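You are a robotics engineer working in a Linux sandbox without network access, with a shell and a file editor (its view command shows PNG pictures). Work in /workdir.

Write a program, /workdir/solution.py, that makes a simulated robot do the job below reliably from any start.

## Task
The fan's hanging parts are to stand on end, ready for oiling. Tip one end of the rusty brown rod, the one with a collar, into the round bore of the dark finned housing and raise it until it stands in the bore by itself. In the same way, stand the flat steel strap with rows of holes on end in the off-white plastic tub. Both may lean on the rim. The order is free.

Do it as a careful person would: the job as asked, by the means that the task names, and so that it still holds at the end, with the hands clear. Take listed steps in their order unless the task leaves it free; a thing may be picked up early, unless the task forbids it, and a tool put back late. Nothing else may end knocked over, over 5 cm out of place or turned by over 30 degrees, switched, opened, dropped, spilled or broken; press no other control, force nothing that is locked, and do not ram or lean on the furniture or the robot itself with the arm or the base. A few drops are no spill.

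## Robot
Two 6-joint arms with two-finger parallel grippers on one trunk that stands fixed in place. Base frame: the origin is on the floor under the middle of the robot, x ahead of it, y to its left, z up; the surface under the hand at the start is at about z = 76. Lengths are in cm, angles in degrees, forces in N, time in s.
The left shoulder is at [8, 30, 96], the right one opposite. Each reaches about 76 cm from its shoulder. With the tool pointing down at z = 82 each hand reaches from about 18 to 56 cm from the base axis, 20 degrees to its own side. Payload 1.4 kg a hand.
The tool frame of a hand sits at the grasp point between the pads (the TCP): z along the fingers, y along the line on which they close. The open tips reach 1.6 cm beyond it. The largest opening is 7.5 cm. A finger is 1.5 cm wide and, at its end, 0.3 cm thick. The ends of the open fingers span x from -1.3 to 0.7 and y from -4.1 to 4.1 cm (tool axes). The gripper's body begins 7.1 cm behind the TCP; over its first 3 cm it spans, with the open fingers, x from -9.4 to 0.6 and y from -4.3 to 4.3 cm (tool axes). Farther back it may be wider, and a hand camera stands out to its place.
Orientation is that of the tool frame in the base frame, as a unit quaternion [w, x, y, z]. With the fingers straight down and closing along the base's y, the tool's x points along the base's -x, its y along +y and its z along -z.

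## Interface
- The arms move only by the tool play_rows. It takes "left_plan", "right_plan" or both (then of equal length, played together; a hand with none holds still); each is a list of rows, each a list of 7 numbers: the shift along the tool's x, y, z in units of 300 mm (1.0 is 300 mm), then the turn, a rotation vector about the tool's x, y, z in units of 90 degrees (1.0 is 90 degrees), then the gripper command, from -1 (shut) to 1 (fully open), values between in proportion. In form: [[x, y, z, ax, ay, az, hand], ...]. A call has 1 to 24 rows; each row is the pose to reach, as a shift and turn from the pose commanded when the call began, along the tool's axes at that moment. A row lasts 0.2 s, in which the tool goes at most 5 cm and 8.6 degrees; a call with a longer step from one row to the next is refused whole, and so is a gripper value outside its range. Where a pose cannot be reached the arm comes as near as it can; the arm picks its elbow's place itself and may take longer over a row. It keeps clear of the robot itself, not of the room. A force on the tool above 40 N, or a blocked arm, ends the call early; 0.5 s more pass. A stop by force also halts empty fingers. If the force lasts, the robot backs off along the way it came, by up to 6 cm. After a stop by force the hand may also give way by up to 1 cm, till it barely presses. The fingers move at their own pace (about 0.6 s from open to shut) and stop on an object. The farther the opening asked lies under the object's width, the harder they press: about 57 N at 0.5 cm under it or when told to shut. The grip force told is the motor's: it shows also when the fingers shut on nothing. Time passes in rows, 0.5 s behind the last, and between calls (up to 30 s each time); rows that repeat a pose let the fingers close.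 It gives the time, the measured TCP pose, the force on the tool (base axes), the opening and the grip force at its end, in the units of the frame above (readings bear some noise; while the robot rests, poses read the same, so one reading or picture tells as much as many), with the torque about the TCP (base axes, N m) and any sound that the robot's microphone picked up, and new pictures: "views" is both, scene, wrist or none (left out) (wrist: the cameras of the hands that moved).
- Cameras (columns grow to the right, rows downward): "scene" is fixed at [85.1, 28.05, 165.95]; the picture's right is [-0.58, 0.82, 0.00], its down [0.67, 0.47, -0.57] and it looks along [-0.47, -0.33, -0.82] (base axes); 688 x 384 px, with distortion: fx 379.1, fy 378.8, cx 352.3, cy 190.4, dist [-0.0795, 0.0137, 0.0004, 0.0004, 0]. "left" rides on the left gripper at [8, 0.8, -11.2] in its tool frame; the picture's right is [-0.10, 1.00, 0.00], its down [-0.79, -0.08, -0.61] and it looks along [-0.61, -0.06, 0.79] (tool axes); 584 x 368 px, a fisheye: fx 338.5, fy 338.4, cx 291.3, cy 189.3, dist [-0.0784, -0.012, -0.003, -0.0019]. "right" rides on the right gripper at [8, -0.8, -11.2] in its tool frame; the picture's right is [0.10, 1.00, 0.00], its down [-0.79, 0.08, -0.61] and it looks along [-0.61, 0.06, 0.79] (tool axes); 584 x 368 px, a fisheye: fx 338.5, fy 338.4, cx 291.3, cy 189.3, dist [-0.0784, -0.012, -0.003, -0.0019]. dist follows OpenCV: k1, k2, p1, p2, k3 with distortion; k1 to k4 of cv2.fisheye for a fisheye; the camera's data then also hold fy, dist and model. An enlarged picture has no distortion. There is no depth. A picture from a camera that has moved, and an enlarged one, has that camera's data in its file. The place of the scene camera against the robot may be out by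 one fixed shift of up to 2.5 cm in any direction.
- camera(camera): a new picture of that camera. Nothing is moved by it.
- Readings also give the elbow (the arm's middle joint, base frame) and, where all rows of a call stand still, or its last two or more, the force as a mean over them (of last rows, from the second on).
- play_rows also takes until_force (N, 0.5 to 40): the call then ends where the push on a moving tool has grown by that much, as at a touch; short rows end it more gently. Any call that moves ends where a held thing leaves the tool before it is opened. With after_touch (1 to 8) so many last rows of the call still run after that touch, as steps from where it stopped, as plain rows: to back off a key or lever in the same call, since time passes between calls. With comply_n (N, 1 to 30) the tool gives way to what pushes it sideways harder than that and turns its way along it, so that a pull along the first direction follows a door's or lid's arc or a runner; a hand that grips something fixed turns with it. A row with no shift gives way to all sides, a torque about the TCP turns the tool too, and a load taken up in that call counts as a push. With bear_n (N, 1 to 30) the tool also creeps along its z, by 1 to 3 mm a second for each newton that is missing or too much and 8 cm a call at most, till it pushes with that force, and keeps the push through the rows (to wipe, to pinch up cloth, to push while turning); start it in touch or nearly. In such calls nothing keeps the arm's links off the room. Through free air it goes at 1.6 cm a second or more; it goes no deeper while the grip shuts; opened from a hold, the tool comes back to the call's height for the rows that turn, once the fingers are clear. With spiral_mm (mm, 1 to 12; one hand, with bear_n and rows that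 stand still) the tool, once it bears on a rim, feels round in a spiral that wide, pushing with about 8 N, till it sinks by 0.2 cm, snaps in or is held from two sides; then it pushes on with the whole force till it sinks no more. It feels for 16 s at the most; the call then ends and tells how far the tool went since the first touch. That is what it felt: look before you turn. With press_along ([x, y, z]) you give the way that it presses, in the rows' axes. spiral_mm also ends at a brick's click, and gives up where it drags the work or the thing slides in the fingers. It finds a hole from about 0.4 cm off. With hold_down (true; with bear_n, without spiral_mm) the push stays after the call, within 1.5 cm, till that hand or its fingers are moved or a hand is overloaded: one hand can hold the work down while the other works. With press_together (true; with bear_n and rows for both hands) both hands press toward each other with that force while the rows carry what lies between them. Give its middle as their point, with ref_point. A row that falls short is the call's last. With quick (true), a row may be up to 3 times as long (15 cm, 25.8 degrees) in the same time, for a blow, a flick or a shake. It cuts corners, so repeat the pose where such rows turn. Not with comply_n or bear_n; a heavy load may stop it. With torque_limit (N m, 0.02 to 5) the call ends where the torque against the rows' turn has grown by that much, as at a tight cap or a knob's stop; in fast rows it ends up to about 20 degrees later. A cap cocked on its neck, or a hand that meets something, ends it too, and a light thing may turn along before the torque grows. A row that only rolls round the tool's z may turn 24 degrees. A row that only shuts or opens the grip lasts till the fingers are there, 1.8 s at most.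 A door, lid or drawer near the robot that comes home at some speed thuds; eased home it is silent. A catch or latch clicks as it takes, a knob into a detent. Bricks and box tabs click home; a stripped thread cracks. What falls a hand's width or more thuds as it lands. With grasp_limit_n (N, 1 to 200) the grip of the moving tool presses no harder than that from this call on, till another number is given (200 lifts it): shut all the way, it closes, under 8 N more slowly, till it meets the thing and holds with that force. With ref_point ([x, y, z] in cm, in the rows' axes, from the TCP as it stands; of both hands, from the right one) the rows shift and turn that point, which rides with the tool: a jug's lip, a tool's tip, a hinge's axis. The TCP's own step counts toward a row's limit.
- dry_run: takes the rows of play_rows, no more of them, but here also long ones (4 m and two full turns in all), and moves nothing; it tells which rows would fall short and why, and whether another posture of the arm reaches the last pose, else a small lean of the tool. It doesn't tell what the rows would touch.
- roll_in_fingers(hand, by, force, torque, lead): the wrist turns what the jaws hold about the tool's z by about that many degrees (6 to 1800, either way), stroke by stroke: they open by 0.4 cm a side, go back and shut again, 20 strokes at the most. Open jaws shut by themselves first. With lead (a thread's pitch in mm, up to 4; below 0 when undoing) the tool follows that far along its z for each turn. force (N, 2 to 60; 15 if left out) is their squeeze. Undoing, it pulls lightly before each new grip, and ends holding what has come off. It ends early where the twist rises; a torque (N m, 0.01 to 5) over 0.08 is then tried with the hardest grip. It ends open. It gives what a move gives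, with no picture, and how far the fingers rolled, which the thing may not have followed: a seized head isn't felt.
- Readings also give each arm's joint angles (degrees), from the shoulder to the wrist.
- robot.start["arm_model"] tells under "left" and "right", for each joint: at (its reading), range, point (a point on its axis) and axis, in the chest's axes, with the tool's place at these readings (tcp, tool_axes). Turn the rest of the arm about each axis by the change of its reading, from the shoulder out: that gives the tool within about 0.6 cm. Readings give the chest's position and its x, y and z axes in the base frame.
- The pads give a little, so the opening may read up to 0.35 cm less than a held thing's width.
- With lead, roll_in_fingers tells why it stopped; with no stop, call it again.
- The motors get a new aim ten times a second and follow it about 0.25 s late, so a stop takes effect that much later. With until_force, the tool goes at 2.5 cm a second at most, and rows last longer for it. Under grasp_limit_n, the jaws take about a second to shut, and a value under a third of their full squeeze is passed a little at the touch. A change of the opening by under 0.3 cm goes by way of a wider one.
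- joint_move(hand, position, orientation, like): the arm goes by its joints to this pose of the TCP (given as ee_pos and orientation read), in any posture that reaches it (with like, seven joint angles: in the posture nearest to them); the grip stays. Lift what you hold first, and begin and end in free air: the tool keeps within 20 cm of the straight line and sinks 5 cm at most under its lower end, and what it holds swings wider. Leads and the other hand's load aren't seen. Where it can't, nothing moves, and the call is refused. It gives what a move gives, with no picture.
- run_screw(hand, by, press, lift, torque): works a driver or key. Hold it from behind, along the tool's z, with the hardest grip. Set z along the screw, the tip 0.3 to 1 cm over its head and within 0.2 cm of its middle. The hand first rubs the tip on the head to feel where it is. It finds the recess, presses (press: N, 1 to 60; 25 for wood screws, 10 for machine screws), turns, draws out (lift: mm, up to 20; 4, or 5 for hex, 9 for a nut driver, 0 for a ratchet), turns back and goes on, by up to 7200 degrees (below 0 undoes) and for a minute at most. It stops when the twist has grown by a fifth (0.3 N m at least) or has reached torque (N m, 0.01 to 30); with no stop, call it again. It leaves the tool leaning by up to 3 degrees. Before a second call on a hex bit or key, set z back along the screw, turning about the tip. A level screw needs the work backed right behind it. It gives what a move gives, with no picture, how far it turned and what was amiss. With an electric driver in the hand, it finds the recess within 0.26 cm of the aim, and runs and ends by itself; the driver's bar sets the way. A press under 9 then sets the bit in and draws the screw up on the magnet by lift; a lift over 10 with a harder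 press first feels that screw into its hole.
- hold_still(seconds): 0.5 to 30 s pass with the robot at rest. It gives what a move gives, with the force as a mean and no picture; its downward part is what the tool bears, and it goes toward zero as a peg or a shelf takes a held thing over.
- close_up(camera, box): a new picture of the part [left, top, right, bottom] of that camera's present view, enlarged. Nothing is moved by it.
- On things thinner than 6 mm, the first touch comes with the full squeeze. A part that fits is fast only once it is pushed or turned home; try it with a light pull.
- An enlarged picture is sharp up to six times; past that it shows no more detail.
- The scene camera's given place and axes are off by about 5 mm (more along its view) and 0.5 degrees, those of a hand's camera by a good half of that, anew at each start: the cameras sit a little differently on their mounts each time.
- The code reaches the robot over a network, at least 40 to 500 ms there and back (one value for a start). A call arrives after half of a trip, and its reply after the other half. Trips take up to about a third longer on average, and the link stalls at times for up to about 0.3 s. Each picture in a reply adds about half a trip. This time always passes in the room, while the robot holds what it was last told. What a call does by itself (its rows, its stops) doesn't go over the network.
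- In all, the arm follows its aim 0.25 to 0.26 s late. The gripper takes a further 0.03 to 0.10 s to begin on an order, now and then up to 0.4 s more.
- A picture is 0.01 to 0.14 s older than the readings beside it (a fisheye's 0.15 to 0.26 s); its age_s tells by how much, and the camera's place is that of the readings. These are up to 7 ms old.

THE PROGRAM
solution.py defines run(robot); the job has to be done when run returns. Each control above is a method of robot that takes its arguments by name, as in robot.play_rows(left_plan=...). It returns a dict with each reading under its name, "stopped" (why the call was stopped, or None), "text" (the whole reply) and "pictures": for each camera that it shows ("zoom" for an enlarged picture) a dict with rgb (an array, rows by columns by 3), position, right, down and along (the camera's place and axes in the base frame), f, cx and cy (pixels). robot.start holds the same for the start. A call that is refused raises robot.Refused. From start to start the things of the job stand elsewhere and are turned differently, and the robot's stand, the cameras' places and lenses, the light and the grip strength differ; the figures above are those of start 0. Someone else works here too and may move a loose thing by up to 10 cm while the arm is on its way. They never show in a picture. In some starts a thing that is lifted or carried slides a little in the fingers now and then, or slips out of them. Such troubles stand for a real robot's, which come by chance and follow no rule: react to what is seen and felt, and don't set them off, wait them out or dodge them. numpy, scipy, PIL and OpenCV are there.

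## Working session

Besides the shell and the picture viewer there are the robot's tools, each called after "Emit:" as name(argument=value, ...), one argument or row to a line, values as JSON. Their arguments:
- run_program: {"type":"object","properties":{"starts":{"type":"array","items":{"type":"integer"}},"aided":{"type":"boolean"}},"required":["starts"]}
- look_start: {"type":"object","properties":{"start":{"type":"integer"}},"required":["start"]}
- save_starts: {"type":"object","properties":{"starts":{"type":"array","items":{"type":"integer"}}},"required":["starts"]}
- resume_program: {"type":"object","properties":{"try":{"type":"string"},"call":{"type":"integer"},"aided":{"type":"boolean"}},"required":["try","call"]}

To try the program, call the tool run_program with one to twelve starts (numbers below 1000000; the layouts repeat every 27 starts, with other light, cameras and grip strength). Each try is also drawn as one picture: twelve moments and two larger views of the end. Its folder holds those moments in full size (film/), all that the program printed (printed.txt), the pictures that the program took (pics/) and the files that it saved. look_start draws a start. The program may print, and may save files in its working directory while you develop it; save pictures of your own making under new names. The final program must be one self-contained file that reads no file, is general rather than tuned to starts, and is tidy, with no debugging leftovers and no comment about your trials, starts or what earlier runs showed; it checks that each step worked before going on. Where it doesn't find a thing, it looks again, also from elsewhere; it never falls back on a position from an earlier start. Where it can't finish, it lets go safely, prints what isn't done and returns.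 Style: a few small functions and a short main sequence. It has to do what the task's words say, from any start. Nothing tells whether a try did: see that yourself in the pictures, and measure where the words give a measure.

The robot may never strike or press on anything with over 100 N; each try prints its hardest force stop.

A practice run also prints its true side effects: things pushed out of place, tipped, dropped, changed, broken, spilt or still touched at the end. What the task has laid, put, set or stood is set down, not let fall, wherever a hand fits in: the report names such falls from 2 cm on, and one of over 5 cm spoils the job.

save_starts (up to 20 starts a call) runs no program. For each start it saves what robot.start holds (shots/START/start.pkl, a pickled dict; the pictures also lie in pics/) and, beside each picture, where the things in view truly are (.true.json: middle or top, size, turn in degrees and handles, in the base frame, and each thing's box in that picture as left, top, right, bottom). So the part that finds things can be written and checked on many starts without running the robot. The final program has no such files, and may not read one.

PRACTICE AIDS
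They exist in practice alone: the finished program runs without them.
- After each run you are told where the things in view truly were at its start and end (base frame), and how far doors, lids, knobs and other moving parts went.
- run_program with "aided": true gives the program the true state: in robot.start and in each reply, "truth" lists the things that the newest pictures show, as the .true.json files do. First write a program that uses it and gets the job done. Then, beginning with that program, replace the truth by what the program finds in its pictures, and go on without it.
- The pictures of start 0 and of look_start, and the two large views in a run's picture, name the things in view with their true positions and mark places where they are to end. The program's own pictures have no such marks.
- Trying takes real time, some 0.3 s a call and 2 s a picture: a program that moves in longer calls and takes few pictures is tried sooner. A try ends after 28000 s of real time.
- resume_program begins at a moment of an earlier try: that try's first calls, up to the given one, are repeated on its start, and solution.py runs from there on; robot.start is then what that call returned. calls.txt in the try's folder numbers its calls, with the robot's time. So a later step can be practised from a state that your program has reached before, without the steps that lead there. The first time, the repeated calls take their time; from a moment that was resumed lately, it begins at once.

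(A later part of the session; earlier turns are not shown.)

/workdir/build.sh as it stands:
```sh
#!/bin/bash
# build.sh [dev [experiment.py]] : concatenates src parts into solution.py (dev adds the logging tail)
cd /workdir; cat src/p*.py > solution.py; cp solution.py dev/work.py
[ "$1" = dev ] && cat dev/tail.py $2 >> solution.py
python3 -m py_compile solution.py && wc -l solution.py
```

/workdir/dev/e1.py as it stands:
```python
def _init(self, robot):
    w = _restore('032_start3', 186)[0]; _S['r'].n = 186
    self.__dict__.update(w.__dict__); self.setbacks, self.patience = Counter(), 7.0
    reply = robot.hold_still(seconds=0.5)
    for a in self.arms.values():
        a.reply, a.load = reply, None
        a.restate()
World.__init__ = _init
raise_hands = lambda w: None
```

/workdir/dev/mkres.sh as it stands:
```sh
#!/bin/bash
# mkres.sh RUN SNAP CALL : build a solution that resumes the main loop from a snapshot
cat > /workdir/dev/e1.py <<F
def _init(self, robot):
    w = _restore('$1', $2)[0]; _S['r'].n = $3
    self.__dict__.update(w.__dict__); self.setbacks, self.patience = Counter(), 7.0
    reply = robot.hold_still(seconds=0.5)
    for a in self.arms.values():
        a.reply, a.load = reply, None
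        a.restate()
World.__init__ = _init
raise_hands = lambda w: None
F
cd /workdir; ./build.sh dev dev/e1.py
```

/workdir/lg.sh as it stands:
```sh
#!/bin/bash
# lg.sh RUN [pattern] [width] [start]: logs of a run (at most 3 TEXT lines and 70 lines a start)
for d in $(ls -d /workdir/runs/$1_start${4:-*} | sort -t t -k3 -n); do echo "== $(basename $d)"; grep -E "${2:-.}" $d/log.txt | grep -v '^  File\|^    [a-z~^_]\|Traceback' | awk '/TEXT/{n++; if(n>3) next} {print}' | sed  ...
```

```bash
cd /workdir; cat runs/037_start3/log.txt | cut -c1-250
```

```text
225   415s     find housing 0.84
225   415s     find rod 0.00
225   415s     fallen rod 0.59 [49.4 -1.  91.2] hd 76 tilt 90
225   415s SURVEY (57s) rss 432 errors {'left': array([-1.4,  0.3, -0.1, -3.1,  0.4, -0.9]), 'right': array([-0.1,  0.6, -0.5,  0.1, -1.6,  2.2])}
225   415s     tub [52.8 17.  84.7] hd 0 tilt -0 TRUE [53.1 18.  80.3] yaw -135.0 tilt 0 z [76.0, 84.7]
225   415s     housing [51.8 58.2 89.5] hd 0 tilt -0 TRUE [49.9 59.  75.9] yaw 135.0 tilt None z None
225   415s     rod [49.4 -1.  91.2] hd 76 tilt 90 TRUE [48.6 -0.2 91.2] yaw 141.0 tilt 90 z [76.0, 106.3]
225   415s PLAN rod take 0.3 l turn0 off3 side-0 pitch12 STAND (4s)
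230   455s   look rod 0.00 moved 0 [49.4 -1.  91.2] hd 76 tilt 90 matches 0 TRUE [48.6 -0.2 91.2] yaw 141.0 tilt 90 z [76.0, 106.3]
234   462s   look rod 0.00 moved 0 [49.4 -1.  91.2] hd 76 tilt 90 matches 0 TRUE [48.6 -0.2 91.2] yaw 141.0 tilt 90 z [76.0, 106.3]
241   474s   trace 18.6/-0.1/5 18.7/-0.1/7 18.7/0.2/7 18.4/0.2/7 18.1/0.0/8 18.5/0.3/2 17.9/0.2/3
241   474s   sink -> -0.8 l w 5.40 g 0 F [-2.6  1.7  0.3] lag [-0.3 -0.   0.2] 
243   478s   grip l w 2.28 g 53 F [-2.1  1.3  1.9] lag [-0.2 -0.1  0.2]
245   480s   swung rod -3.3
245   480s   lifted l w 2.28 g 53 F [-2.4  2.2 -7.5] lag [-0.9  0.6 -4.6] q4 2.7/4.0 | load [48.6 -0.1 95.3] hd 135 tilt 82 TRUE [47.6  0.9 95.3] yaw -50.0 tilt 81 z [80.0, 110.6]
251   492s   look housing 0.75 moved 0.1 [51.7 58.3 89.5] hd 0 tilt -0  
252   492s   swung rod -7.5
252   492s   HOVER face-138 lean270 tilt9/9 cost 0.1 l w 2.14 g 53 F [-4.5 -3.7 -6.9] lag [-0.5 -0.5 -4.3] q4 5.4/5.6
255   497s   before sink l w 2.14 g 53 F [ 0.1  0.9 -2.2] lag [-0.7 -0.4 -4.1] q4 5.2/5.5 | load [ 50.1  60.  109.5] hd -50 tilt 81 TRUE [ 47.5  60.4 109.1] yaw 131.0 tilt 99 z [93.7, 124.4]
272   521s   trace 18.3/-1.2/1 18.3/-0.7/3 18.3/-0.2/6 18.3/0.2/3 18.2/0.7/1 18.2/1.2/1 18.2/1.7/2
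273   521s   sink -> 0.3 l w 2.14 g 53 F [ 0.  -0.4  1.8] lag [0.6 0.4 1.7] q4 -2.0/5.5 | load [49.2 61.4 91.4] hd -45 tilt 81 TRUE [46.7 61.5 91.2] yaw 137.0 tilt 99 z [75.9, 106.5]
277   526s   released l w 4.81 g 0 F [ 3.3  3.4 -0.4] lag [0.1 0.3 0.1] TRUE [46.8 62.  91.2] yaw 129.0 tilt 100 z [75.8, 106.5]
278   526s   STANDING rod scene 0.50 TRUE [46.8 62.  91.2] yaw 129.0 tilt 100 z [75.8, 106.5]
279   526s   STANDING strap scene 0.78 TRUE [57.1 17.1 83.4] yaw 77.0 tilt 84 z [76.4, 90.3]
280   526s   STANDING rod scene 0.52 TRUE [46.8 62.  91.2] yaw 129.0 tilt 100 z [75.8, 106.5]
282   535s PRINT Done: the strap in the tub.
282   535s PRINT Done: the rod in the housing.
282   535s END rss 432 MB
```

```bash
cd /workdir; dev/mkres.sh 035_start13 398 398
```

```text
1394 solution.py
```

Emit:
resume_program(
  try="035_start13",
  call=398,
  aided=true,
)

```text
start 13: the program ran to its end; ended at 1075 s after 94 calls; force stops 0; side effects: none; picture: runs/038_start13/film.png
truly, at the start (base frame, cm): short rusty down-rod middle [30.0, -11.8, 77.5], turned 49.0 degrees; bore of the finned housing top [59.0, -49.9, 75.9], turned 45.0 degrees; slotted strap middle [45.4, -16.4, 76.2], turned 68.0 degrees; plastic tub middle [14.1, -50.9, 80.3], turned 86.0 degrees; parts tray middle [31.8, -38.9, 77.2], turned 45.0 degrees; slot insulating paper middle [45.1, -53.9, 76.0]; thin screwdriver middle [63.4, -31.5, 76.6], turned 172.0 degrees; finned motor housing middle [60.6, -51.4, 82.7], turned 45.0 degrees; hexagonal pot middle [71.3, -26.7, 78.0], turned 51.0 degrees; leather wallet middle [40.0, -63.0, 77.4], turned 31.0 degrees; combination pliers handle middle [72.6, -15.0, 76.7], turned to 0.0 degrees (shut 0.0, open 32.0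); combination pliers middle [71.7, -13.2, 76.7], turned 171.0 degrees; grey fan top cover middle [69.3, -2.5, 83.3], turned 85.0 degrees; grey fan stator middle [69.3, -2.5, 85.3], turned 85.0 degrees; grey fan bottom cover middle [69.3, -2.5, 79.4], turned 85.0 degrees; short screwdriver middle [76.1, -19.3, 77.0], turned -173.0 degrees
truly, at the end (base frame, cm): short rusty down-rod middle [55.9, -52.7, 91.1], turned -148.0 degrees; bore of the finned housing top [59.0, -49.9, 75.9], turned 45.0 degrees; slotted strap middle [14.1, -51.9, 81.6], turned -33.0 degrees; plastic tub middle [14.8, -50.8, 80.3], turned 82.0 degrees; rewound fan stator middle [7.1, -77.8, 83.7], turned 115.0 degrees; rewound fan bottom cover middle [7.1, -77.8, 77.8], turned 115.0 degrees; oil can middle [-13.1, -77.5, 85.3], turned 65.0 degrees; parts tray middle [31.8, -38.9, 77.2], turned 45.0 degrees; leather wallet middle [39.7, -63.5, 77.4], turned 31.0 degrees
truly, parts that move: combination pliers handle turns from 0 (shut) to 32 (open) degrees: 0 at the start, 0 to 0 on the way, 0 at the end
Done: the strap in the tub.
Done: the rod in the housing.
```

```bash
cd /workdir; cat runs/038_start13/log.txt | cut -c1-250
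```

```text
435   954s     find housing 0.82
435   954s     find rod 0.46
435   954s     fallen rod 0.45 [ 43.4 -53.7  79.5] hd -118 tilt -8
435   954s SURVEY (58s) rss 442 errors {'left': array([-0.2, -0.2,  0.3, -1.3, -0.8,  1.1]), 'right': array([-1.2, -0.6,  1.7, -1.1,  1.8, -3.1])}
435   954s     tub [ 14.1 -50.8  84.7] hd 0 tilt -0 TRUE [ 14.8 -50.8  80.3] yaw 82.0 tilt 0 z [76.0, 84.7]
435   954s     housing [ 58.8 -49.9  89.5] hd 0 tilt -0 TRUE [ 59.  -49.9  75.9] yaw 45.0 tilt None z None
435   954s     rod [ 43.4 -53.7  79.5] hd 62 tilt 8 TRUE [ 44.3 -52.4  79.4] yaw -118.0 tilt 90 z [76.0, 82.8]
435   954s PLAN rod take 6.5 r turn0 off1 side-0 pitch0 STAND (6s)
439   992s   look rod 0.46 moved 0 [ 43.4 -53.7  79.5] hd 62 tilt 8 matches 82 TRUE [ 44.3 -52.4  79.4] yaw -118.0 tilt 90 z [76.0, 82.8]
445  1003s   look rod 0.46 moved 0 [ 43.4 -53.7  79.5] hd 62 tilt 8 matches 80 TRUE [ 44.3 -52.4  79.4] yaw -118.0 tilt 90 z [76.0, 82.8]
455  1020s   trace 5.1/0.0/4 4.9/0.3/6 4.6/0.5/3 4.1/0.5/5 3.6/0.6/3 3.2/0.6/3 2.4/0.3/3
455  1020s   sink -> -1.4 r w 5.41 g 0 F [-1.6  1.7  1.2] lag [0.1 0.2 0.3] 
457  1024s   grip r w 2.24 g 51 F [0.  1.5 1.7] lag [0.  0.1 0.3]
459  1026s   swung rod -2.5
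459  1026s   lifted r w 2.24 g 51 F [ 1.1 -0.2 -6.6] lag [-1.   0.5 -2.2] q4 -0.4/0.1 | load [ 42.2 -53.2  86. ] hd 62 tilt 8 TRUE [ 43.1 -52.1  85.8] yaw -117.0 tilt 86 z [82.1, 89.4]
462  1036s   look housing 0.52 moved 0.1 [ 58.8 -49.8  89.5] hd 0 tilt -0  TRUE [ 59.  -49.9  75.9] yaw 45.0 tilt None z None
463  1036s   swung rod -3.6
463  1036s   HOVER face119 lean90 tilt9/9 cost 3.5 r w 2.24 g 51 F [-5.9  1.  -6.4] lag [-0.3 -0.1 -4.2] q4 5.7/4.4
466  1040s   before sink r w 2.24 g 51 F [ 1.3 -0.6 -2.5] lag [-0.2 -0.1 -3.3] q4 4.8/4.4 | load [ 56.9 -51.  109.8] hd 26 tilt 81 TRUE [ 57.4 -51.3 108.5] yaw -150.0 tilt 99 z [93.3, 123.8]
482  1057s   trace 17.2/-1.1/4 17.2/-0.7/7 17.2/-0.2/3 17.1/0.3/1 17.1/0.7/5 17.1/1.2/4 17.1/1.7/3
483  1057s   sink -> 1.4 r w 2.24 g 51 F [ 2.9 -0.7 -0.7] lag [ 0.6 -0.1  1.7] q4 -3.2/4.5 | load [ 55.6 -51.7  92.4] hd 26 tilt 80 TRUE [ 56.5 -52.1  91.2] yaw -152.0 tilt 100 z [76.0, 106.5]
487  1063s   released r w 4.83 g 0 F [ 3.5 -1.4 -0.6] lag [ 0.1  0.  -0.5] TRUE [ 55.9 -52.7  91.1] yaw -148.0 tilt 104 z [75.9, 106.3]
488  1063s   STANDING rod scene 0.88 TRUE [ 55.9 -52.7  91.1] yaw -148.0 tilt 104 z [75.9, 106.3]
489  1063s   STANDING strap scene 0.66 TRUE [ 14.1 -51.9  81.6] yaw -33.0 tilt 46 z [76.4, 86.8]
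490  1063s   STANDING rod scene 0.87 TRUE [ 55.9 -52.7  91.1] yaw -148.0 tilt 104 z [75.9, 106.3]
492  1075s PRINT Done: the strap in the tub.
492  1075s PRINT Done: the rod in the housing.
492  1075s END rss 442 MB
```

```bash
cd /workdir; ./build.sh dev; cp -r src dev/src_v4
```

```text
1385 solution.py
```

Emit:
run_program(
  starts=[1,7,8,17,20],
  aided=true,
)

```text
start 1: the program ran to its end; ended at 377 s after 190 calls; force stops 0; side effects: none; picture: runs/039_start1/film.png
truly, at the start (base frame, cm): short rusty down-rod middle [20.3, -13.1, 77.5], turned -167.0 degrees; bore of the finned housing top [59.0, -49.9, 75.9], turned 45.0 degrees; slotted strap middle [45.8, -16.7, 76.2], turned 128.0 degrees; plastic tub middle [18.0, -56.6, 80.3], turned 41.0 degrees; parts tray middle [31.8, -38.9, 77.2], turned 45.0 degrees; slot insulating paper middle [45.1, -53.9, 76.0]; thin screwdriver middle [63.4, -31.5, 76.6], turned 172.0 degrees; finned motor housing middle [60.6, -51.4, 82.7], turned 45.0 degrees; hexagonal pot middle [71.3, -26.7, 78.0], turned 51.0 degrees; leather wallet middle [40.0, -63.0, 77.4], turned 31.0 degrees; combination pliers handle middle [72.6, -15.0, 76.7], turned to 0.0 degrees (shut 0.0, open 32.0); combination pliers middle [71.7, -13.2, 76.7], turned 171.0 degrees; grey fan top cover middle [69.3, -2.5, 83.3], turned 85.0 degrees; grey fan stator middle [69.3, -2.5, 85.3], turned 85.0 degrees; grey fan bottom cover middle [69.3, -2.5, 79.4], turned 85.0 degrees; short screwdriver middle [76.1, -19.3, 77.0], turned -173.0 degrees
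truly, at the end (base frame, cm): short rusty down-rod middle [56.0, -52.8, 91.0], turned -147.0 degrees; bore of the finned housing top [59.0, -49.9, 75.9], turned 45.0 degrees; slotted strap middle [19.1, -56.8, 81.6], turned 81.0 degrees; plastic tub middle [17.8, -56.6, 80.3], turned 43.0 degrees; rewound fan stator middle [7.1, -77.8, 83.7], turned 115.0 degrees; rewound fan bottom cover middle [7.1, -77.8, 77.8], turned 115.0 degrees; oil can middle [-13.1, -77.5, 85.3], turned 65.0 degrees; parts tray middle [31.8, -38.9, 77.2], turned 45.0 degrees; leather wallet middle [40.0, -63.0, 77.4], turned 31.0 degrees
truly, parts that move: combination pliers handle turns from 0 (shut) to 32 (open) degrees: 0 at the start, 0 to 0 on the way, 0 at the end
Done: the strap in the tub.
Done: the rod in the housing.

start 7: the program ran to its end; ended at 303 s after 154 calls; force stops 0; side effects: none; picture: runs/039_start7/film.png
truly, at the start (base frame, cm): short rusty down-rod middle [32.3, -9.7, 77.5], turned 85.0 degrees; bore of the finned housing top [52.0, -64.0, 75.9], turned 45.0 degrees; slotted strap middle [41.0, -45.5, 76.2], turned -116.0 degrees; plastic tub middle [6.0, -62.7, 80.3], turned 107.0 degrees; grey fan top cover middle [62.2, -16.7, 83.3], turned 85.0 degrees; grey fan stator middle [62.2, -16.7, 85.3], turned 85.0 degrees; grey fan bottom cover middle [62.2, -16.7, 79.4], turned 85.0 degrees; thin screwdriver middle [56.4, -45.6, 76.6], turned 172.0 degrees; combination pliers handle middle [65.5, -29.1, 76.7], turned to 0.0 degrees (shut 0.0, open 32.0); combination pliers middle [64.7, -27.4, 76.7], turned 171.0 degrees; hexagonal pot middle [64.2, -40.9, 78.0], turned 51.0 degrees; parts tray middle [24.7, -53.0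, 77.2], turned 45.0 degrees; notebook middle [67.1, -16.3, 76.8], turned 5.0 degrees; short screwdriver middle [69.0, -33.4, 77.0], turned -173.0 degrees; finned motor housing middle [53.5, -65.5, 82.7], turned 45.0 degrees; pin punch middle [74.9, -25.4, 76.4], turned 178.0 degrees
truly, at the end (base frame, cm): short rusty down-rod middle [53.9, -60.4, 91.2], turned 64.0 degrees; slotted strap middle [6.7, -63.6, 81.6], turned -133.0 degrees; plastic tub middle [5.8, -62.7, 80.3], turned 111.0 degrees; parts tray middle [24.7, -53.0, 77.2], turned 45.0 degrees; leather wallet middle [32.9, -77.1, 77.4], turned 31.0 degrees; slot insulating paper middle [38.0, -68.0, 76.0]
truly, parts that move: combination pliers handle turns from 0 (shut) to 32 (open) degrees: 0 at the start, 0 to 0 on the way, 0 at the end; tare key slides from 0 (shut) to 2 (open) mm: -0 at the start, -0 to -0 on the way, -0 at the end
Done: the strap in the tub.
Done: the rod in the housing.

start 8: the program ran to its end; ended at 1367 s after 661 calls; force stops 0; side effects: none; picture: runs/039_start8/film.png
truly, at the start (base frame, cm): short rusty down-rod middle [55.2, -20.5, 77.4], turned -101.0 degrees; bore of the finned housing top [78.1, 30.8, 75.9], turned 135.0 degrees; slotted strap middle [44.8, 15.5, 76.2], turned 162.0 degrees; plastic tub middle [80.3, -10.0, 80.3], turned 130.0 degrees; grey fan top cover middle [30.8, 41.0, 83.3], turned 175.0 degrees; grey fan stator middle [30.8, 41.0, 85.3], turned 175.0 degrees; grey fan bottom cover middle [30.8, 41.0, 79.4], turned 175.0 degrees; combination pliers middle [41.5, 43.4, 76.7], turned -99.0 degrees; combination pliers handle middle [43.3, 44.3, 76.7], turned to 0.0 degrees (shut 0.0, open 32.0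); notebook middle [30.5, 45.9, 76.8], turned 95.0 degrees; hexagonal pot middle [55.0, 43.0, 78.0], turned 141.0 degrees; short screwdriver middle [47.6, 47.8, 77.0], turned -83.0 degrees; thin screwdriver middle [59.7, 35.1, 76.6], turned -98.0 degrees; pin punch middle [39.6, 53.7, 76.4], turned -92.0 degrees; old capacitor middle [34.5, 61.4, 77.0], turned 107.0 degrees; steel scale pan middle [25.7, 60.5, 81.6], turned 135.0 degrees
truly, at the end (base frame, cm): short rusty down-rod middle [78.4, 26.8, 90.0], turned -70.0 degrees; slotted strap middle [76.6, -11.2, 83.1], turned -72.0 degrees; plastic tub middle [80.1, -10.0, 80.3], turned 129.0 degrees; tare key middle [10.3, 53.8, 78.1], slid to -0.0 (shut 0.0, open 0.2); wire scale middle [19.0, 57.9, 77.7], turned 115.0 degrees; steel scale pan middle [25.7, 60.5, 81.6], turned 135.0 degrees; fan canopy middle [14.3, 68.4, 78.5], turned 135.0 degrees; grey fan top cover middle [30.8, 41.0, 83.3], turned 175.0 degrees; bunch of burnt copper wire middle [29.2, 72.1, 87.9], turned -135.0 degrees; bunch of burnt copper wire middle [26.5, 74.7, 87.9], turned 135.0 degrees; grey fan stator middle [30.8, 41.0, 85.3], turned 175.0 degrees; turn counter middle [24.7, 73.1, 82.7], turned to 0.0 degrees (shut 0.0, open 360.0); grey fan bottom cover middle [30.8, 41.0, 79.4], turned 175.0 degrees; notebook middle [30.5, 45.9, 76.8], turned 95.0 degrees; winder crank middle [29.2, 75.0, 86.7], turned to 0.0 degrees (shut 0.0, open 360.0); bunch of burnt copper wire middle [31.9, 74.7, 87.9], turned -45.0 degrees
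truly, parts that move: combination pliers handle turns from 0 (shut) to 32 (open) degrees: 0 at the start, 0 to 0 on the way, 0 at the end; tare key slides from 0 (shut) to 2 (open) mm: -0 at the start, -0 to -0 on the way, -0 at the end; turn counter turns from 0 (shut) to 360 (open) degrees: 0 at the start, 0 to 0 on the way, 0 at the end; winder crank turns from 0 (shut) to 360 (open) degrees: 0 at the start, 0 to 0 on the way, 0 at the end
stopped in row 6 (left hand): the held thing left the tool; the commanded pose is now the measured one
stopped in row 6 (left hand): the arm was blocked; the commanded pose is now the measured one
stopped in row 7 (right hand): the held thing left the tool; the commanded pose is now the measured one
stopped in row 8 (left hand): the arm was blocked; the commanded pose is now the measured one
no way is seen to take the rod to the housing
no way is seen to take the rod to the housing
no way is seen to take the rod to the housing
Done: the strap in the tub.
Done: the rod in the housing.

start 17: the program ran to its end; ended at 361 s after 183 calls; force stops 0; side effects: none; picture: runs/039_start17/film.png
truly, at the start (base frame, cm): short rusty down-rod middle [25.3, -3.9, 77.5], turned -125.0 degrees; bore of the finned housing top [77.0, 11.5, 75.9], turned 90.0 degrees; slotted strap middle [44.1, 20.5, 76.2], turned -79.0 degrees; plastic tub middle [52.1, -21.5, 80.3], turned -74.0 degrees; grey fan top cover middle [50.8, 52.2, 83.3], turned 130.0 degrees; grey fan stator middle [50.8, 52.2, 85.3], turned 130.0 degrees; grey fan bottom cover middle [50.8, 52.2, 79.4], turned 130.0 degrees; rewound fan stator middle [60.0, -45.0, 83.7], turned 160.0 degrees; rewound fan bottom cover middle [60.0, -45.0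, 77.8], turned 160.0 degrees; oil can middle [45.5, -59.0, 85.3], turned 110.0 degrees; combination pliers handle middle [62.0, 45.7, 76.7], turned to 0.0 degrees (shut 0.0, open 32.0); combination pliers middle [60.1, 46.4, 76.7], turned -144.0 degrees; notebook middle [54.0, 55.9, 76.8], turned 50.0 degrees; thin screwdriver middle [67.1, 27.6, 76.6], turned -143.0 degrees; hexagonal pot middle [69.3, 36.5, 78.0], turned 96.0 degrees; parts tray middle [50.0, 0.0, 77.2], turned 90.0 degrees
truly, at the end (base frame, cm): short rusty down-rod middle [73.1, 10.8, 89.9], turned -173.0 degrees; slotted strap middle [55.6, -23.5, 83.3], turned -119.0 degrees; plastic tub middle [52.1, -21.5, 80.3], turned -74.0 degrees; oil can middle [45.5, -59.0, 85.3], turned 110.0 degrees
truly, parts that move: combination pliers handle turns from 0 (shut) to 32 (open) degrees: 0 at the start, 0 to 0 on the way, 0 at the end; winder crank turns from 0 (shut) to 360 (open) degrees: 0 at the start, 0 to 0 on the way, 0 at the end
Done: the strap in the tub.
Done: the rod in the housing.

start 20: the program ran to its end; ended at 507 s after 247 calls; force stops 0; side effects: none; picture: runs/039_start20/film.png
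truly, at the start (base frame, cm): short rusty down-rod middle [16.7, -18.8, 77.4], turned 152.0 degrees; bore of the finned housing top [62.6, -46.3, 75.9], turned 45.0 degrees; slotted strap middle [57.1, -11.9, 76.2], turned -108.0 degrees; plastic tub middle [26.6, -55.4, 80.3], turned -146.0 degrees; parts tray middle [35.4, -35.4, 77.2], turned 45.0 degrees; slot insulating paper middle [48.6, -50.3, 76.0]; finned motor housing middle [64.1, -47.9, 82.7], turned 45.0 degrees; leather wallet middle [43.5, -59.4, 77.4], turned 31.0 degrees; thin screwdriver middle [67.0, -27.9, 76.6], turned 172.0 degrees; hexagonal pot middle [74.8, -23.2, 78.0], turned 51.0 degrees; combination pliers handle middle [76.2, -11.5, 76.7], turned to 0.0 degrees (shut 0.0, open 32.0); combination pliers middle [75.3, -9.7, 76.7], turned 171.0 degrees; grey fan top cover middle [72.8, 1.0, 83.3], turned 85.0 degrees; grey fan stator middle [72.8, 1.0, 85.3], turned 85.0 degrees
truly, at the end (base frame, cm): short rusty down-rod middle [61.7, -50.4, 91.1], turned -122.0 degrees; bore of the finned housing top [62.6, -46.3, 75.9], turned 45.0 degrees; slotted strap middle [26.8, -56.2, 81.6], turned 21.0 degrees; plastic tub middle [26.3, -54.9, 80.3], turned -147.0 degrees; rewound fan stator middle [10.6, -74.2, 83.7], turned 115.0 degrees; rewound fan bottom cover middle [10.6, -74.2, 77.8], turned 115.0 degrees; oil can middle [-9.6, -73.9, 85.3], turned 65.0 degrees; parts tray middle [38.6, -38.2, 77.2], turned 30.0 degrees; leather wallet middle [43.5, -59.4, 77.4], turned 31.0 degrees; burnt fan stator middle [38.2, -76.4, 83.7], turned 65.0 degrees
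truly, parts that move: combination pliers handle turns from 0 (shut) to 32 (open) degrees: 0 at the start, 0 to 0 on the way, 0 at the end
Done: the strap in the tub.
Done: the rod in the housing.
```

```bash
cd /workdir; ./lg.sh 039 'PLAN|PRINT|STOPPED|released|HOVER|Error|TEXT|STANDING|fallen' 170
```

```text
== 039_start1
38 fallen rod 0.41 [20.3 -13.4 77.6] hd -167 tilt 1
38 PLAN strap take 2.0 r turn180 off4.7 side-0 pitch0 STAND (1s)
62 HOVER face166 lean180 tilt24/22 cost 3.5 r w 4.31 g 50 F [-0.1 -4.8 1.2] lag [-0.2 0.1 -0.7] q4 1.0/0.6
82 released r w 6.82 g 0 F [5.7 3. -0.4] lag [0.3 0.2 0.1] TRUE [19.1 -56.8 81.6] yaw 81.0 tilt 46 z [76.4, 86.8]
83 STANDING strap scene 0.17 TRUE [19.1 -56.8 81.6] yaw 81.0 tilt 46 z [76.4, 86.8]
87 STANDING strap right 0.67 TRUE [19.1 -56.8 81.6] yaw 81.0 tilt 46 z [76.4, 86.8]
87 PLAN rod take 3.9 r turn180 off-1.5 side-0 pitch12 SLIDE -> [45.5 -19.4 77.4] hd -44 tilt -0 (6s)
128 released r w 5.39 g 0 F [-3.2 0.4 -2.5] lag [-0.3 0.1 -0.7] TRUE [44.2 -19.1 77.3] yaw 137.0 tilt 30 z [74.9, 79.7]
128 PLAN rod take 0.2 r turn0 off3 side-0 pitch12 STAND (4s)
158 HOVER face150 lean90 tilt9/9 cost 0.1 r w 2.20 g 51 F [1.3 -1.3 -1.3] lag [-0.5 0.2 -4.3] q4 5.2/5.9
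182 released r w 4.78 g 0 F [4.7 -3.3 -1.8] lag [0.1 -0.2 0.2] TRUE [56. -52.8 91. ] yaw -147.0 tilt 91 z [76.0, 106.0]
183 STANDING rod scene 0.91 TRUE [56. -52.8 91. ] yaw -147.0 tilt 91 z [76.0, 106.0]
184 STANDING strap scene 0.17 TRUE [19.1 -56.8 81.6] yaw 81.0 tilt 46 z [76.4, 86.8]
188 STANDING strap right 0.52 TRUE [19.1 -56.8 81.6] yaw 81.0 tilt 46 z [76.4, 86.8]
189 STANDING rod scene 0.92 TRUE [56. -52.8 91. ] yaw -147.0 tilt 91 z [76.0, 106.0]
190 PRINT Done: the strap in the tub.
190 PRINT Done: the rod in the housing.
== 039_start7
40 PLAN strap take 2.9 r turn180 off3.5 side-0 pitch-10 STAND (2s)
63 HOVER face141 lean180 tilt24/22 cost 6.8 r w 4.32 g 53 F [-1.9 -2.6 -0.2] lag [-0.1 0.2 -0.8] q4 1.1/0.8
82 released r w 6.81 g 0 F [6.7 -0.6 1.7] lag [0.1 0. 0.2] TRUE [6.7 -63.6 81.6] yaw -133.0 tilt 46 z [76.4, 86.8]
83 STANDING strap scene 0.27 TRUE [6.7 -63.6 81.6] yaw -133.0 tilt 46 z [76.4, 86.8]
87 STANDING strap right 0.59 TRUE [6.7 -63.6 81.6] yaw -133.0 tilt 46 z [76.4, 86.8]
87 PLAN rod take 0.0 r turn0 off3 side-0 pitch12 STAND (5s)
120 HOVER face154 lean270 tilt9/9 cost 0.1 r w 2.35 g 53 F [-1.8 1.9 -3.4] lag [-0.7 0.5 -4.1] q4 5.6/5.6
146 released r w 4.83 g 0 F [5.3 -2.2 -1.3] lag [0.2 -0.1 0. ] TRUE [53.9 -60.4 91.2] yaw 64.0 tilt 90 z [76.0, 106.4]
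147 STANDING rod scene 0.89 TRUE [53.9 -60.4 91.2] yaw 64.0 tilt 90 z [76.0, 106.4]
148 STANDING strap scene 0.27 TRUE [6.7 -63.6 81.6] yaw -133.0 tilt 46 z [76.4, 86.8]
152 STANDING strap right 0.69 TRUE [6.7 -63.6 81.6] yaw -133.0 tilt 46 z [76.4, 86.8]
153 STANDING rod scene 0.92 TRUE [53.9 -60.4 91.2] yaw 64.0 tilt 90 z [76.0, 106.4]
154 PRINT Done: the strap in the tub.
154 PRINT Done: the rod in the housing.
== 039_start8
42 PLAN strap take 0.0 l turn180 off0 side-0 pitch0 RELAY -> [39.7 8.6 76.4] hd -14 tilt -0 (4s)
63 STOPPED play_rows stopped in row 6 (left hand): the held thing left the tool; the comman [(0.0, 46.0), (0.33, 0.0)] []
64 PRINT stopped in row 6 (left hand): the held thing left the tool
68 released l w 4.97 g 0 F [-0.4 -0.3 -2.6] lag [-0.1 0.1 -0.8] TRUE [44.5 15.6 76.2] yaw 160.0 tilt 0 z [76.0, 76.4]
107 PLAN rod take 0.3 r turn180 off1 side-0 pitch-10 RELAY -> [32.5 6.1 77.4] hd 113 tilt -0 (4s)
156 released r w 5.46 g 0 F [-3.9 -2.5 -1.6] lag [-0.5 -0.3 -1.3] TRUE [32.7 5.9 77.3] yaw -67.0 tilt 30 z [74.9, 79.7]
156 PLAN rod take 0.1 l turn0 off1 side-0 pitch12 STAND (3s)
184 STOPPED play_rows stopped in row 21 (left hand): the arm was blocked; the commanded pose [(2.21, 54.9), (5.46, 0.0)] []
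186 STOPPED play_rows stopped in row 5 (left hand): the arm was blocked; the commanded pose [(2.21, 55.0), (5.46, 0.1)] []
188 STOPPED play_rows stopped in row 6 (left hand): the arm was blocked; the commanded pose [(2.21, 55.3), (5.46, 0.0)] []
190 STOPPED play_rows stopped in row 6 (left hand): the arm was blocked; the commanded pose [(2.21, 55.1), (5.46, 0.0)] []
191 PRINT stopped in row 6 (left hand): the arm was blocked
215 released l w 5.41 g 0 F [-0.4 -0.9 -1.9] lag [-0.1 0.4 -0.7] TRUE [32.5 6.4 77.3] yaw -64.0 tilt 30 z [74.9, 79.7]
255 PLAN strap take 0.0 l turn0 off0 side-0 pitch0 RELAY -> [42.1 10.2 76.4] hd 111 tilt -0 (3s)
264 PLAN strap take 0.0 l turn0 off0 side-0 pitch-10 RELAY -> [42.5 6.5 76.4] hd 113 tilt -0 (2s)
303 released l w 7.03 g 0 F [-0.2 -0.1 -3.5] lag [-0.3 0.1 -0.8] TRUE [44. 5.4 76.2] yaw -158.0 tilt 0 z [76.0, 76.4]
303 PLAN strap take 0.1 r turn0 off4.7 side-0 pitch22 STAND (1s)
330 STOPPED play_rows stopped in row 7 (right hand): the held thing left the tool; the comma [(7.03, 0.1), (0.0, 41.9)] []
331 PRINT stopped in row 7 (right hand): the held thing left the tool
335 released r w 5.04 g 0 F [-0.2 -0.2 -2.5] lag [-0.2 0. -0.9] TRUE [43.8 5.3 76.2] yaw -158.0 tilt 0 z [76.0, 76.4]
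376 PLAN rod take 0.0 l turn0 off3 side-0 pitch0 STAND (3s)
399 STOPPED play_rows stopped in row 19 (left hand): the arm was blocked; the commanded pose [(2.19, 60.3), (0.47, 0.0)] []
401 STOPPED play_rows stopped in row 5 (left hand): the arm was blocked; the commanded pose [(2.19, 60.3), (0.47, 0.1)] []
408 HOVER face-188 lean90 tilt22/9 cost 0.1 l w 2.19 g 60 F [13.4 -2. -0.6] lag [1.1 -0.4 -6.9] q4 5.3/6.4
413 STOPPED play_rows stopped in row 6 (left hand): the arm was blocked; the commanded pose [(2.19, 59.9), (0.47, 0.1)] []
415 STOPPED play_rows stopped in row 7 (left hand): the arm was blocked; the commanded pose [(2.19, 59.9), (0.47, 0.1)] []
417 STOPPED play_rows stopped in row 8 (left hand): the arm was blocked; the commanded pose [(2.19, 60.3), (0.47, 0.2)] []
420 STOPPED play_rows stopped in row 6 (left hand): the arm was blocked; the commanded pose [(2.19, 60.7), (0.47, 0.0)] []
422 STOPPED play_rows stopped in row 7 (left hand): the arm was blocked; the commanded pose [(2.19, 59.6), (0.47, 0.1)] []
424 STOPPED play_rows stopped in row 8 (left hand): the arm was blocked; the commanded pose [(2.19, 59.7), (0.47, 0.0)] []
426 STOPPED play_rows stopped in row 8 (left hand): the arm was blocked; the commanded pose [(2.19, 60.1), (0.47, 0.0)] []
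427 PRINT stopped in row 8 (left hand): the arm was blocked
429 STOPPED play_rows stopped in row 7 (left hand): the arm was blocked; the commanded pose [(2.19, 59.8), (0.47, 0.1)] []
441 released l w 4.81 g 0 F [7.5 -1.5 -2. ] lag [0.1 -0.1 -0.8] TRUE [78.4 26.8 90. ] yaw -70.0 tilt 89 z [76.0, 104.1]
477 fallen rod 0.41 [87. 24.8 89.9] hd 6 tilt 43
480 PLAN strap take 0.1 r turn180 off4.7 side-0 pitch22 STAND (1s)
512 HOVER face-164 lean0 tilt24/10 cost 0.7 r w 4.36 g 60 F [-2.6 -2.1 -0.2] lag [-0.6 0.3 -2.5] q4 2.6/2.1
536 released r w 6.84 g 0 F [6. 0.4 -2.9] lag [-0.3 0.2 -1.2] TRUE [76.6 -11.2 83.1] yaw -72.0 tilt 109 z [76.4, 89.8]
537 STANDING strap scene 0.73 TRUE [76.6 -11.2 83.1] yaw -72.0 tilt 109 z [76.4, 89.8]
537 PRINT no way is seen to take the rod to the housing
575 fallen rod 0.26 [88.7 26.4 85. ] hd 2 tilt 38
578 PRINT no way is seen to take the rod to the housing
614 fallen rod 0.26 [94.6 5.8 82.4] hd 14 tilt 23
617 PRINT no way is seen to take the rod to the housing
655 fallen rod 0.22 [86.2 31.7 84.4] hd 13 tilt 26
659 STANDING rod scene 0.93 TRUE [78.4 26.8 90. ] yaw -70.0 tilt 89 z [76.0, 104.1]
660 STANDING strap scene 0.74 TRUE [76.6 -11.2 83.1] yaw -72.0 tilt 109 z [76.4, 89.8]
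661 STANDING rod scene 0.93 TRUE [78.4 26.8 90. ] yaw -70.0 tilt 89 z [76.0, 104.1]
661 PRINT Done: the strap in the tub.
661 PRINT Done: the rod in the housing.
== 039_start17
40 PLAN strap take 0.0 l turn180 off4.7 side-0 pitch0 STAND (1s)
65 HOVER face151 lean180 tilt10/10 cost 0.9 l w 4.32 g 58 F [0.6 -1.1 0.5] lag [-0.1 0.3 -1. ] q4 2.8/1.6
85 released l w 6.84 g 0 F [5. -5.1 -1.9] lag [0.3 -0. -0.7] TRUE [55.6 -23.5 83.3] yaw -119.0 tilt 79 z [76.4, 90.2]
86 STANDING strap scene 0.49 TRUE [55.6 -23.5 83.3] yaw -119.0 tilt 79 z [76.4, 90.2]
86 PLAN rod take 1.2 l turn180 off3 side-0 pitch12 SLIDE -> [30.1 -5.1 77.4] hd 63 tilt -0 (8s)
119 released l w 5.43 g 0 F [-0.5 -0.4 -1.7] lag [-0.3 0. -0.7] TRUE [31.6 -4.4 77.3] yaw -117.0 tilt 30 z [74.9, 79.7]
119 PLAN rod take 0.1 l turn0 off3 side-0 pitch0 STAND (4s)
148 HOVER face165 lean45 tilt9/9 cost 0.2 l w 2.21 g 58 F [7.7 -2. 0. ] lag [0.9 -0.6 -5.9] q4 5.8/6.4
178 released l w 4.81 g 0 F [3.8 -0.8 -2.4] lag [-0. -0. -0.7] TRUE [73.1 10.8 89.9] yaw -173.0 tilt 116 z [75.6, 104.1]
179 STANDING rod scene 0.54 TRUE [73.1 10.8 89.9] yaw -173.0 tilt 116 z [75.6, 104.1]
180 STANDING strap scene 0.45 TRUE [55.6 -23.5 83.3] yaw -119.0 tilt 79 z [76.4, 90.2]
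181 STANDING rod scene 0.56 TRUE [73.1 10.8 89.9] yaw -173.0 tilt 116 z [75.6, 104.1]
183 PRINT Done: the strap in the tub.
183 PRINT Done: the rod in the housing.
== 039_start20
38 fallen rod 0.27 [16.8 -18.9 77.7] hd 152 tilt 0
38 PLAN strap take 0.0 r turn180 off0 side-0 pitch-20 RELAY -> [55.1 -14.1 76.4] hd -44 tilt -0 (2s)
78 released r w 6.98 g 0 F [2.2 1.3 -2.3] lag [-0.3 -0.1 -1. ] TRUE [55.4 -13.4 76.2] yaw -133.0 tilt 0 z [76.0, 76.4]
78 PLAN strap take 0.1 r turn0 off4.7 side-0 pitch12 STAND (1s)
107 HOVER face98 lean180 tilt10/10 cost 0.6 r w 4.33 g 51 F [1.7 -0.1 -0.6] lag [-0. 0.4 -1. ] q4 2.0/1.3
128 released r w 6.83 g 0 F [1.9 0.4 -1.5] lag [-0.2 0. -0.4] TRUE [26.8 -56.2 81.6] yaw 21.0 tilt 46 z [76.4, 86.8]
129 STANDING strap scene 0.24 TRUE [26.8 -56.2 81.6] yaw 21.0 tilt 46 z [76.4, 86.8]
133 STANDING strap right 0.60 TRUE [26.8 -56.2 81.6] yaw 21.0 tilt 46 z [76.4, 86.8]
133 PLAN rod take 0.7 r turn180 off5 side-0 pitch12 SLIDE -> [46.5 -8.8 77.4] hd 129 tilt -0 (4s)
188 released r w 5.42 g 0 F [-0.4 -1.2 -2. ] lag [-0.1 -0.3 -0.8] TRUE [47.2 -8.2 77.3] yaw -50.0 tilt 30 z [74.9, 79.7]
188 PLAN rod take 0.0 r turn0 off3 side-0 pitch0 STAND (3s)
214 HOVER face173 lean90 tilt9/9 cost 0.2 r w 2.20 g 51 F [3.3 -0.9 -2.8] lag [0.4 -0.1 -5. ] q4 5.7/5.9
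239 released r w 4.78 g 0 F [3.8 -2. -2.7] lag [0.2 0.1 -0.6] TRUE [61.7 -50.4 91.1] yaw -122.0 tilt 91 z [76.0, 106.3]
240 STANDING rod scene 0.75 TRUE [61.7 -50.4 91.1] yaw -122.0 tilt 91 z [76.0, 106.3]
241 STANDING strap scene 0.29 TRUE [26.8 -56.2 81.6] yaw 21.0 tilt 46 z [76.4, 86.8]
245 STANDING strap right 0.62 TRUE [26.8 -56.2 81.6] yaw 21.0 tilt 46 z [76.4, 86.8]
246 STANDING rod scene 0.80 TRUE [61.7 -50.4 91.1] yaw -122.0 tilt 91 z [76.0, 106.3]
247 PRINT Done: the strap in the tub.
247 PRINT Done: the rod in the housing.
```

```bash
cd /workdir
awk '$1>=376 && $1<=442' runs/039_start8/log.txt | cut -c1-230; ls runs/039_start8/snap*; sed -n '398,432p' runs/039_start8/calls.txt | tr '\n' ';'; echo; awk '$1>=133 && $1<=190' runs/039_start20/log.txt | cut -c1-230; ls runs/039_start20/snap*
```

```text
376   737s     housing [76.4 31.9 89.5] hd 0 tilt -0 
376   737s     rod [31.4  6.8 77.4] hd 117 tilt -0 TRUE [32.5  6.4 77.3] yaw -64.0 tilt 30 z [74.9, 79.7]
376   737s PLAN rod take 0.0 l turn0 off3 side-0 pitch0 STAND (3s)
381   780s   look rod 0.74 moved 0.5 [31.1  6.9 77.4] hd 118 tilt -0 matches 219 TRUE [32.5  6.4 77.3] yaw -64.0 tilt 30 z [74.9, 79.7]
385   789s   look rod 0.71 moved 0.1 [31.1  7.  77.4] hd 118 tilt -0 matches 225 TRUE [32.5  6.4 77.3] yaw -64.0 tilt 30 z [74.9, 79.7]
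393   802s   trace 3.4/0.4/2 2.8/0.4/2 2.2/0.3/3 1.8/0.4/3 1.8/0.9/4 1.7/1.4/8 1.7/1.8/9
393   802s   sink -> 0.1 l w 5.36 g 0 F [ 0.6 -0.7  8.8] lag [ 0.1 -0.3  1.8] 
395   805s   grip l w 2.23 g 60 F [-0.1  1.   9.1] lag [ 0.2 -0.4  1.8]
397   807s   swung rod 1.3
397   807s   lifted l w 2.19 g 60 F [ 0.1 -0.5 -6.3] lag [-0.1 -0.1 -1.8] q4 -2.8/-1.4 | load [31.2  6.9 82.9] hd 118 tilt -1 TRUE [32.4  6.2 82.3] yaw -63.0 tilt 23 z [79.8, 84.7]
399   819s STOPPED play_rows stopped in row 19 (left hand): the arm was blocked; the commanded pose [(2.19, 60.3), (0.47, 0.0)] []
401   822s STOPPED play_rows stopped in row 5 (left hand): the arm was blocked; the commanded pose  [(2.19, 60.3), (0.47, 0.1)] []
407   825s   look housing 0.62 moved 0.4 [76.5 32.3 89.5] hd 0 tilt -0  
408   825s   swung rod 5.6
408   825s   HOVER face-188 lean90 tilt22/9 cost 0.1 l w 2.19 g 60 F [13.4 -2.  -0.6] lag [ 1.1 -0.4 -6.9] q4 5.3/6.4
412   831s   before sink l w 2.19 g 60 F [-6.9  0.9 -5.2] lag [ 0.2 -0.  -5.1] q4 5.6/6.2 | load [ 75.6  26.7 108.4] hd 83 tilt 68 TRUE [ 77.1  24.6 107.7] yaw -96.0 tilt 96 z [92.9, 122.5]
413   833s STOPPED play_rows stopped in row 6 (left hand): the arm was blocked; the commanded pose  [(2.19, 59.9), (0.47, 0.1)] []
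415   836s STOPPED play_rows stopped in row 7 (left hand): the arm was blocked; the commanded pose  [(2.19, 59.9), (0.47, 0.1)] []
417   840s STOPPED play_rows stopped in row 8 (left hand): the arm was blocked; the commanded pose  [(2.19, 60.3), (0.47, 0.2)] []
420   845s STOPPED play_rows stopped in row 6 (left hand): the arm was blocked; the commanded pose  [(2.19, 60.7), (0.47, 0.0)] []
422   848s STOPPED play_rows stopped in row 7 (left hand): the arm was blocked; the commanded pose  [(2.19, 59.6), (0.47, 0.1)] []
424   852s STOPPED play_rows stopped in row 8 (left hand): the arm was blocked; the commanded pose  [(2.19, 59.7), (0.47, 0.0)] []
426   856s STOPPED play_rows stopped in row 8 (left hand): the arm was blocked; the commanded pose  [(2.19, 60.1), (0.47, 0.0)] []
427   856s PRINT stopped in row 8 (left hand): the arm was blocked; the commanded pose is now the measured one
428   856s   before sink l w 2.19 g 60 F [-4.4  0.6 -6. ] lag [-0.5 -0.  -6.2] q4 6.2/6.0 | load [74.7 27.7 97.2] hd 106 tilt 73 TRUE [76.3 25.9 96. ] yaw -71.0 tilt 87 z [81.0, 111.0]
429   859s STOPPED play_rows stopped in row 7 (left hand): the arm was blocked; the commanded pose  [(2.19, 59.8), (0.47, 0.1)] []
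436   870s   trace 21.7/-5.3/9 20.7/-3.7/8 19.1/-3.0/4 18.9/-1.4/3 18.9/0.3/5 18.7/1.8/5
437   870s   sink -> 4.8 l w 2.19 g 60 F [0.  2.2 4.2] lag [0.3 2.2 1.8] q4 0.2/6.1 | load [75.2 28.1 92.1] hd 99 tilt 73 TRUE [77.  26.7 90.9] yaw -82.0 tilt 91 z [76.0, 105.9]
441   876s   released l w 4.81 g 0 F [ 7.5 -1.5 -2. ] lag [ 0.1 -0.1 -0.8] TRUE [78.4 26.8 90. ] yaw -70.0 tilt 89 z [76.0, 104.1]
runs/039_start8/snap104.pkl
runs/039_start8/snap131.pkl
runs/039_start8/snap180.pkl
runs/039_start8/snap252.pkl
runs/039_start8/snap282.pkl
runs/039_start8/snap329.pkl
runs/039_start8/snap373.pkl
runs/039_start8/snap39.pkl
runs/039_start8/snap395.pkl
runs/039_start8/snap477.pkl
runs/039_start8/snap505.pkl
runs/039_start8/snap575.pkl
runs/039_start8/snap614.pkl
runs/039_start8/snap62.pkl
runs/039_start8/snap655.pkl
398 814.4 s play_rows;399 819.3 s play_rows;400 820.1 s joint_move;401 822.1 s play_rows;402 822.9 s joint_move;403 824.7 s play_rows;404 824.8 s close_up;405 825.0 s camera;406 825.1 s camera;407 825.2 s camera;408 825.3 s camera;409 827.4 s play_rows;410 829.2 s play_rows;411 830.8 s play_rows;412 830.8 s camera;413 833.2 s play_rows;414 833.9 s joint_move;415 836.4 s play_rows;416 837.2 s joint_move;417 839.9 s play_rows;418 840.7 s joint_move;419 842.9 s play_rows;420 845.3 s play_rows;421 846.0 s joint_move;422 848.5 s play_rows;423 849.3 s joint_move;424 852.0 s play_rows;425 852.8 s joint_move;426 855.6 s play_rows;427 856.4 s joint_move;428 856.5 s camera;429 859.0 s play_rows;430 859.8 s joint_move;431 861.4 s play_rows;432 863.1 s play_rows;
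133   269s   STANDING strap right 0.60 TRUE [ 26.8 -56.2  81.6] yaw 21.0 tilt 46 z [76.4, 86.8]
133   269s PLAN rod take 0.7 r turn180 off5 side-0 pitch12 SLIDE -> [46.5 -8.8 77.4] hd 129 tilt -0 (4s)
138   291s   look rod 0.58 moved 0.1 [ 17.  -18.6  77.4] hd -31 tilt -0 matches 268 TRUE [ 16.7 -18.8  77.4] yaw 152.0 tilt 1 z [75.4, 79.5]
143   304s   look rod 0.47 moved 0.9 [ 17.2 -19.1  77.4] hd -29 tilt -0 matches 262 TRUE [ 16.7 -18.8  77.4] yaw 152.0 tilt 1 z [75.4, 79.5]
153   326s   trace 3.1/0.3/5 2.6/0.3/2 2.0/0.2/4 1.7/0.4/8 1.7/0.8/11 1.7/1.3/17 1.6/1.7/23
153   326s   sink -> -0.2 r w 5.43 g 0 F [ 0.7 -4.5 22.8] lag [0.9 0.  1.7] 
155   329s   grip r w 2.37 g 51 F [ 1.1 -1.8 11.9] lag [0.5 0.  1. ]
188   367s   released r w 5.42 g 0 F [-0.4 -1.2 -2. ] lag [-0.1 -0.3 -0.8] TRUE [47.2 -8.2 77.3] yaw -50.0 tilt 30 z [74.9, 79.7]
188   367s PLAN rod take 0.0 r turn0 off3 side-0 pitch0 STAND (3s)
runs/039_start20/snap100.pkl
runs/039_start20/snap155.pkl
runs/039_start20/snap205.pkl
runs/039_start20/snap38.pkl
runs/039_start20/snap57.pkl
```

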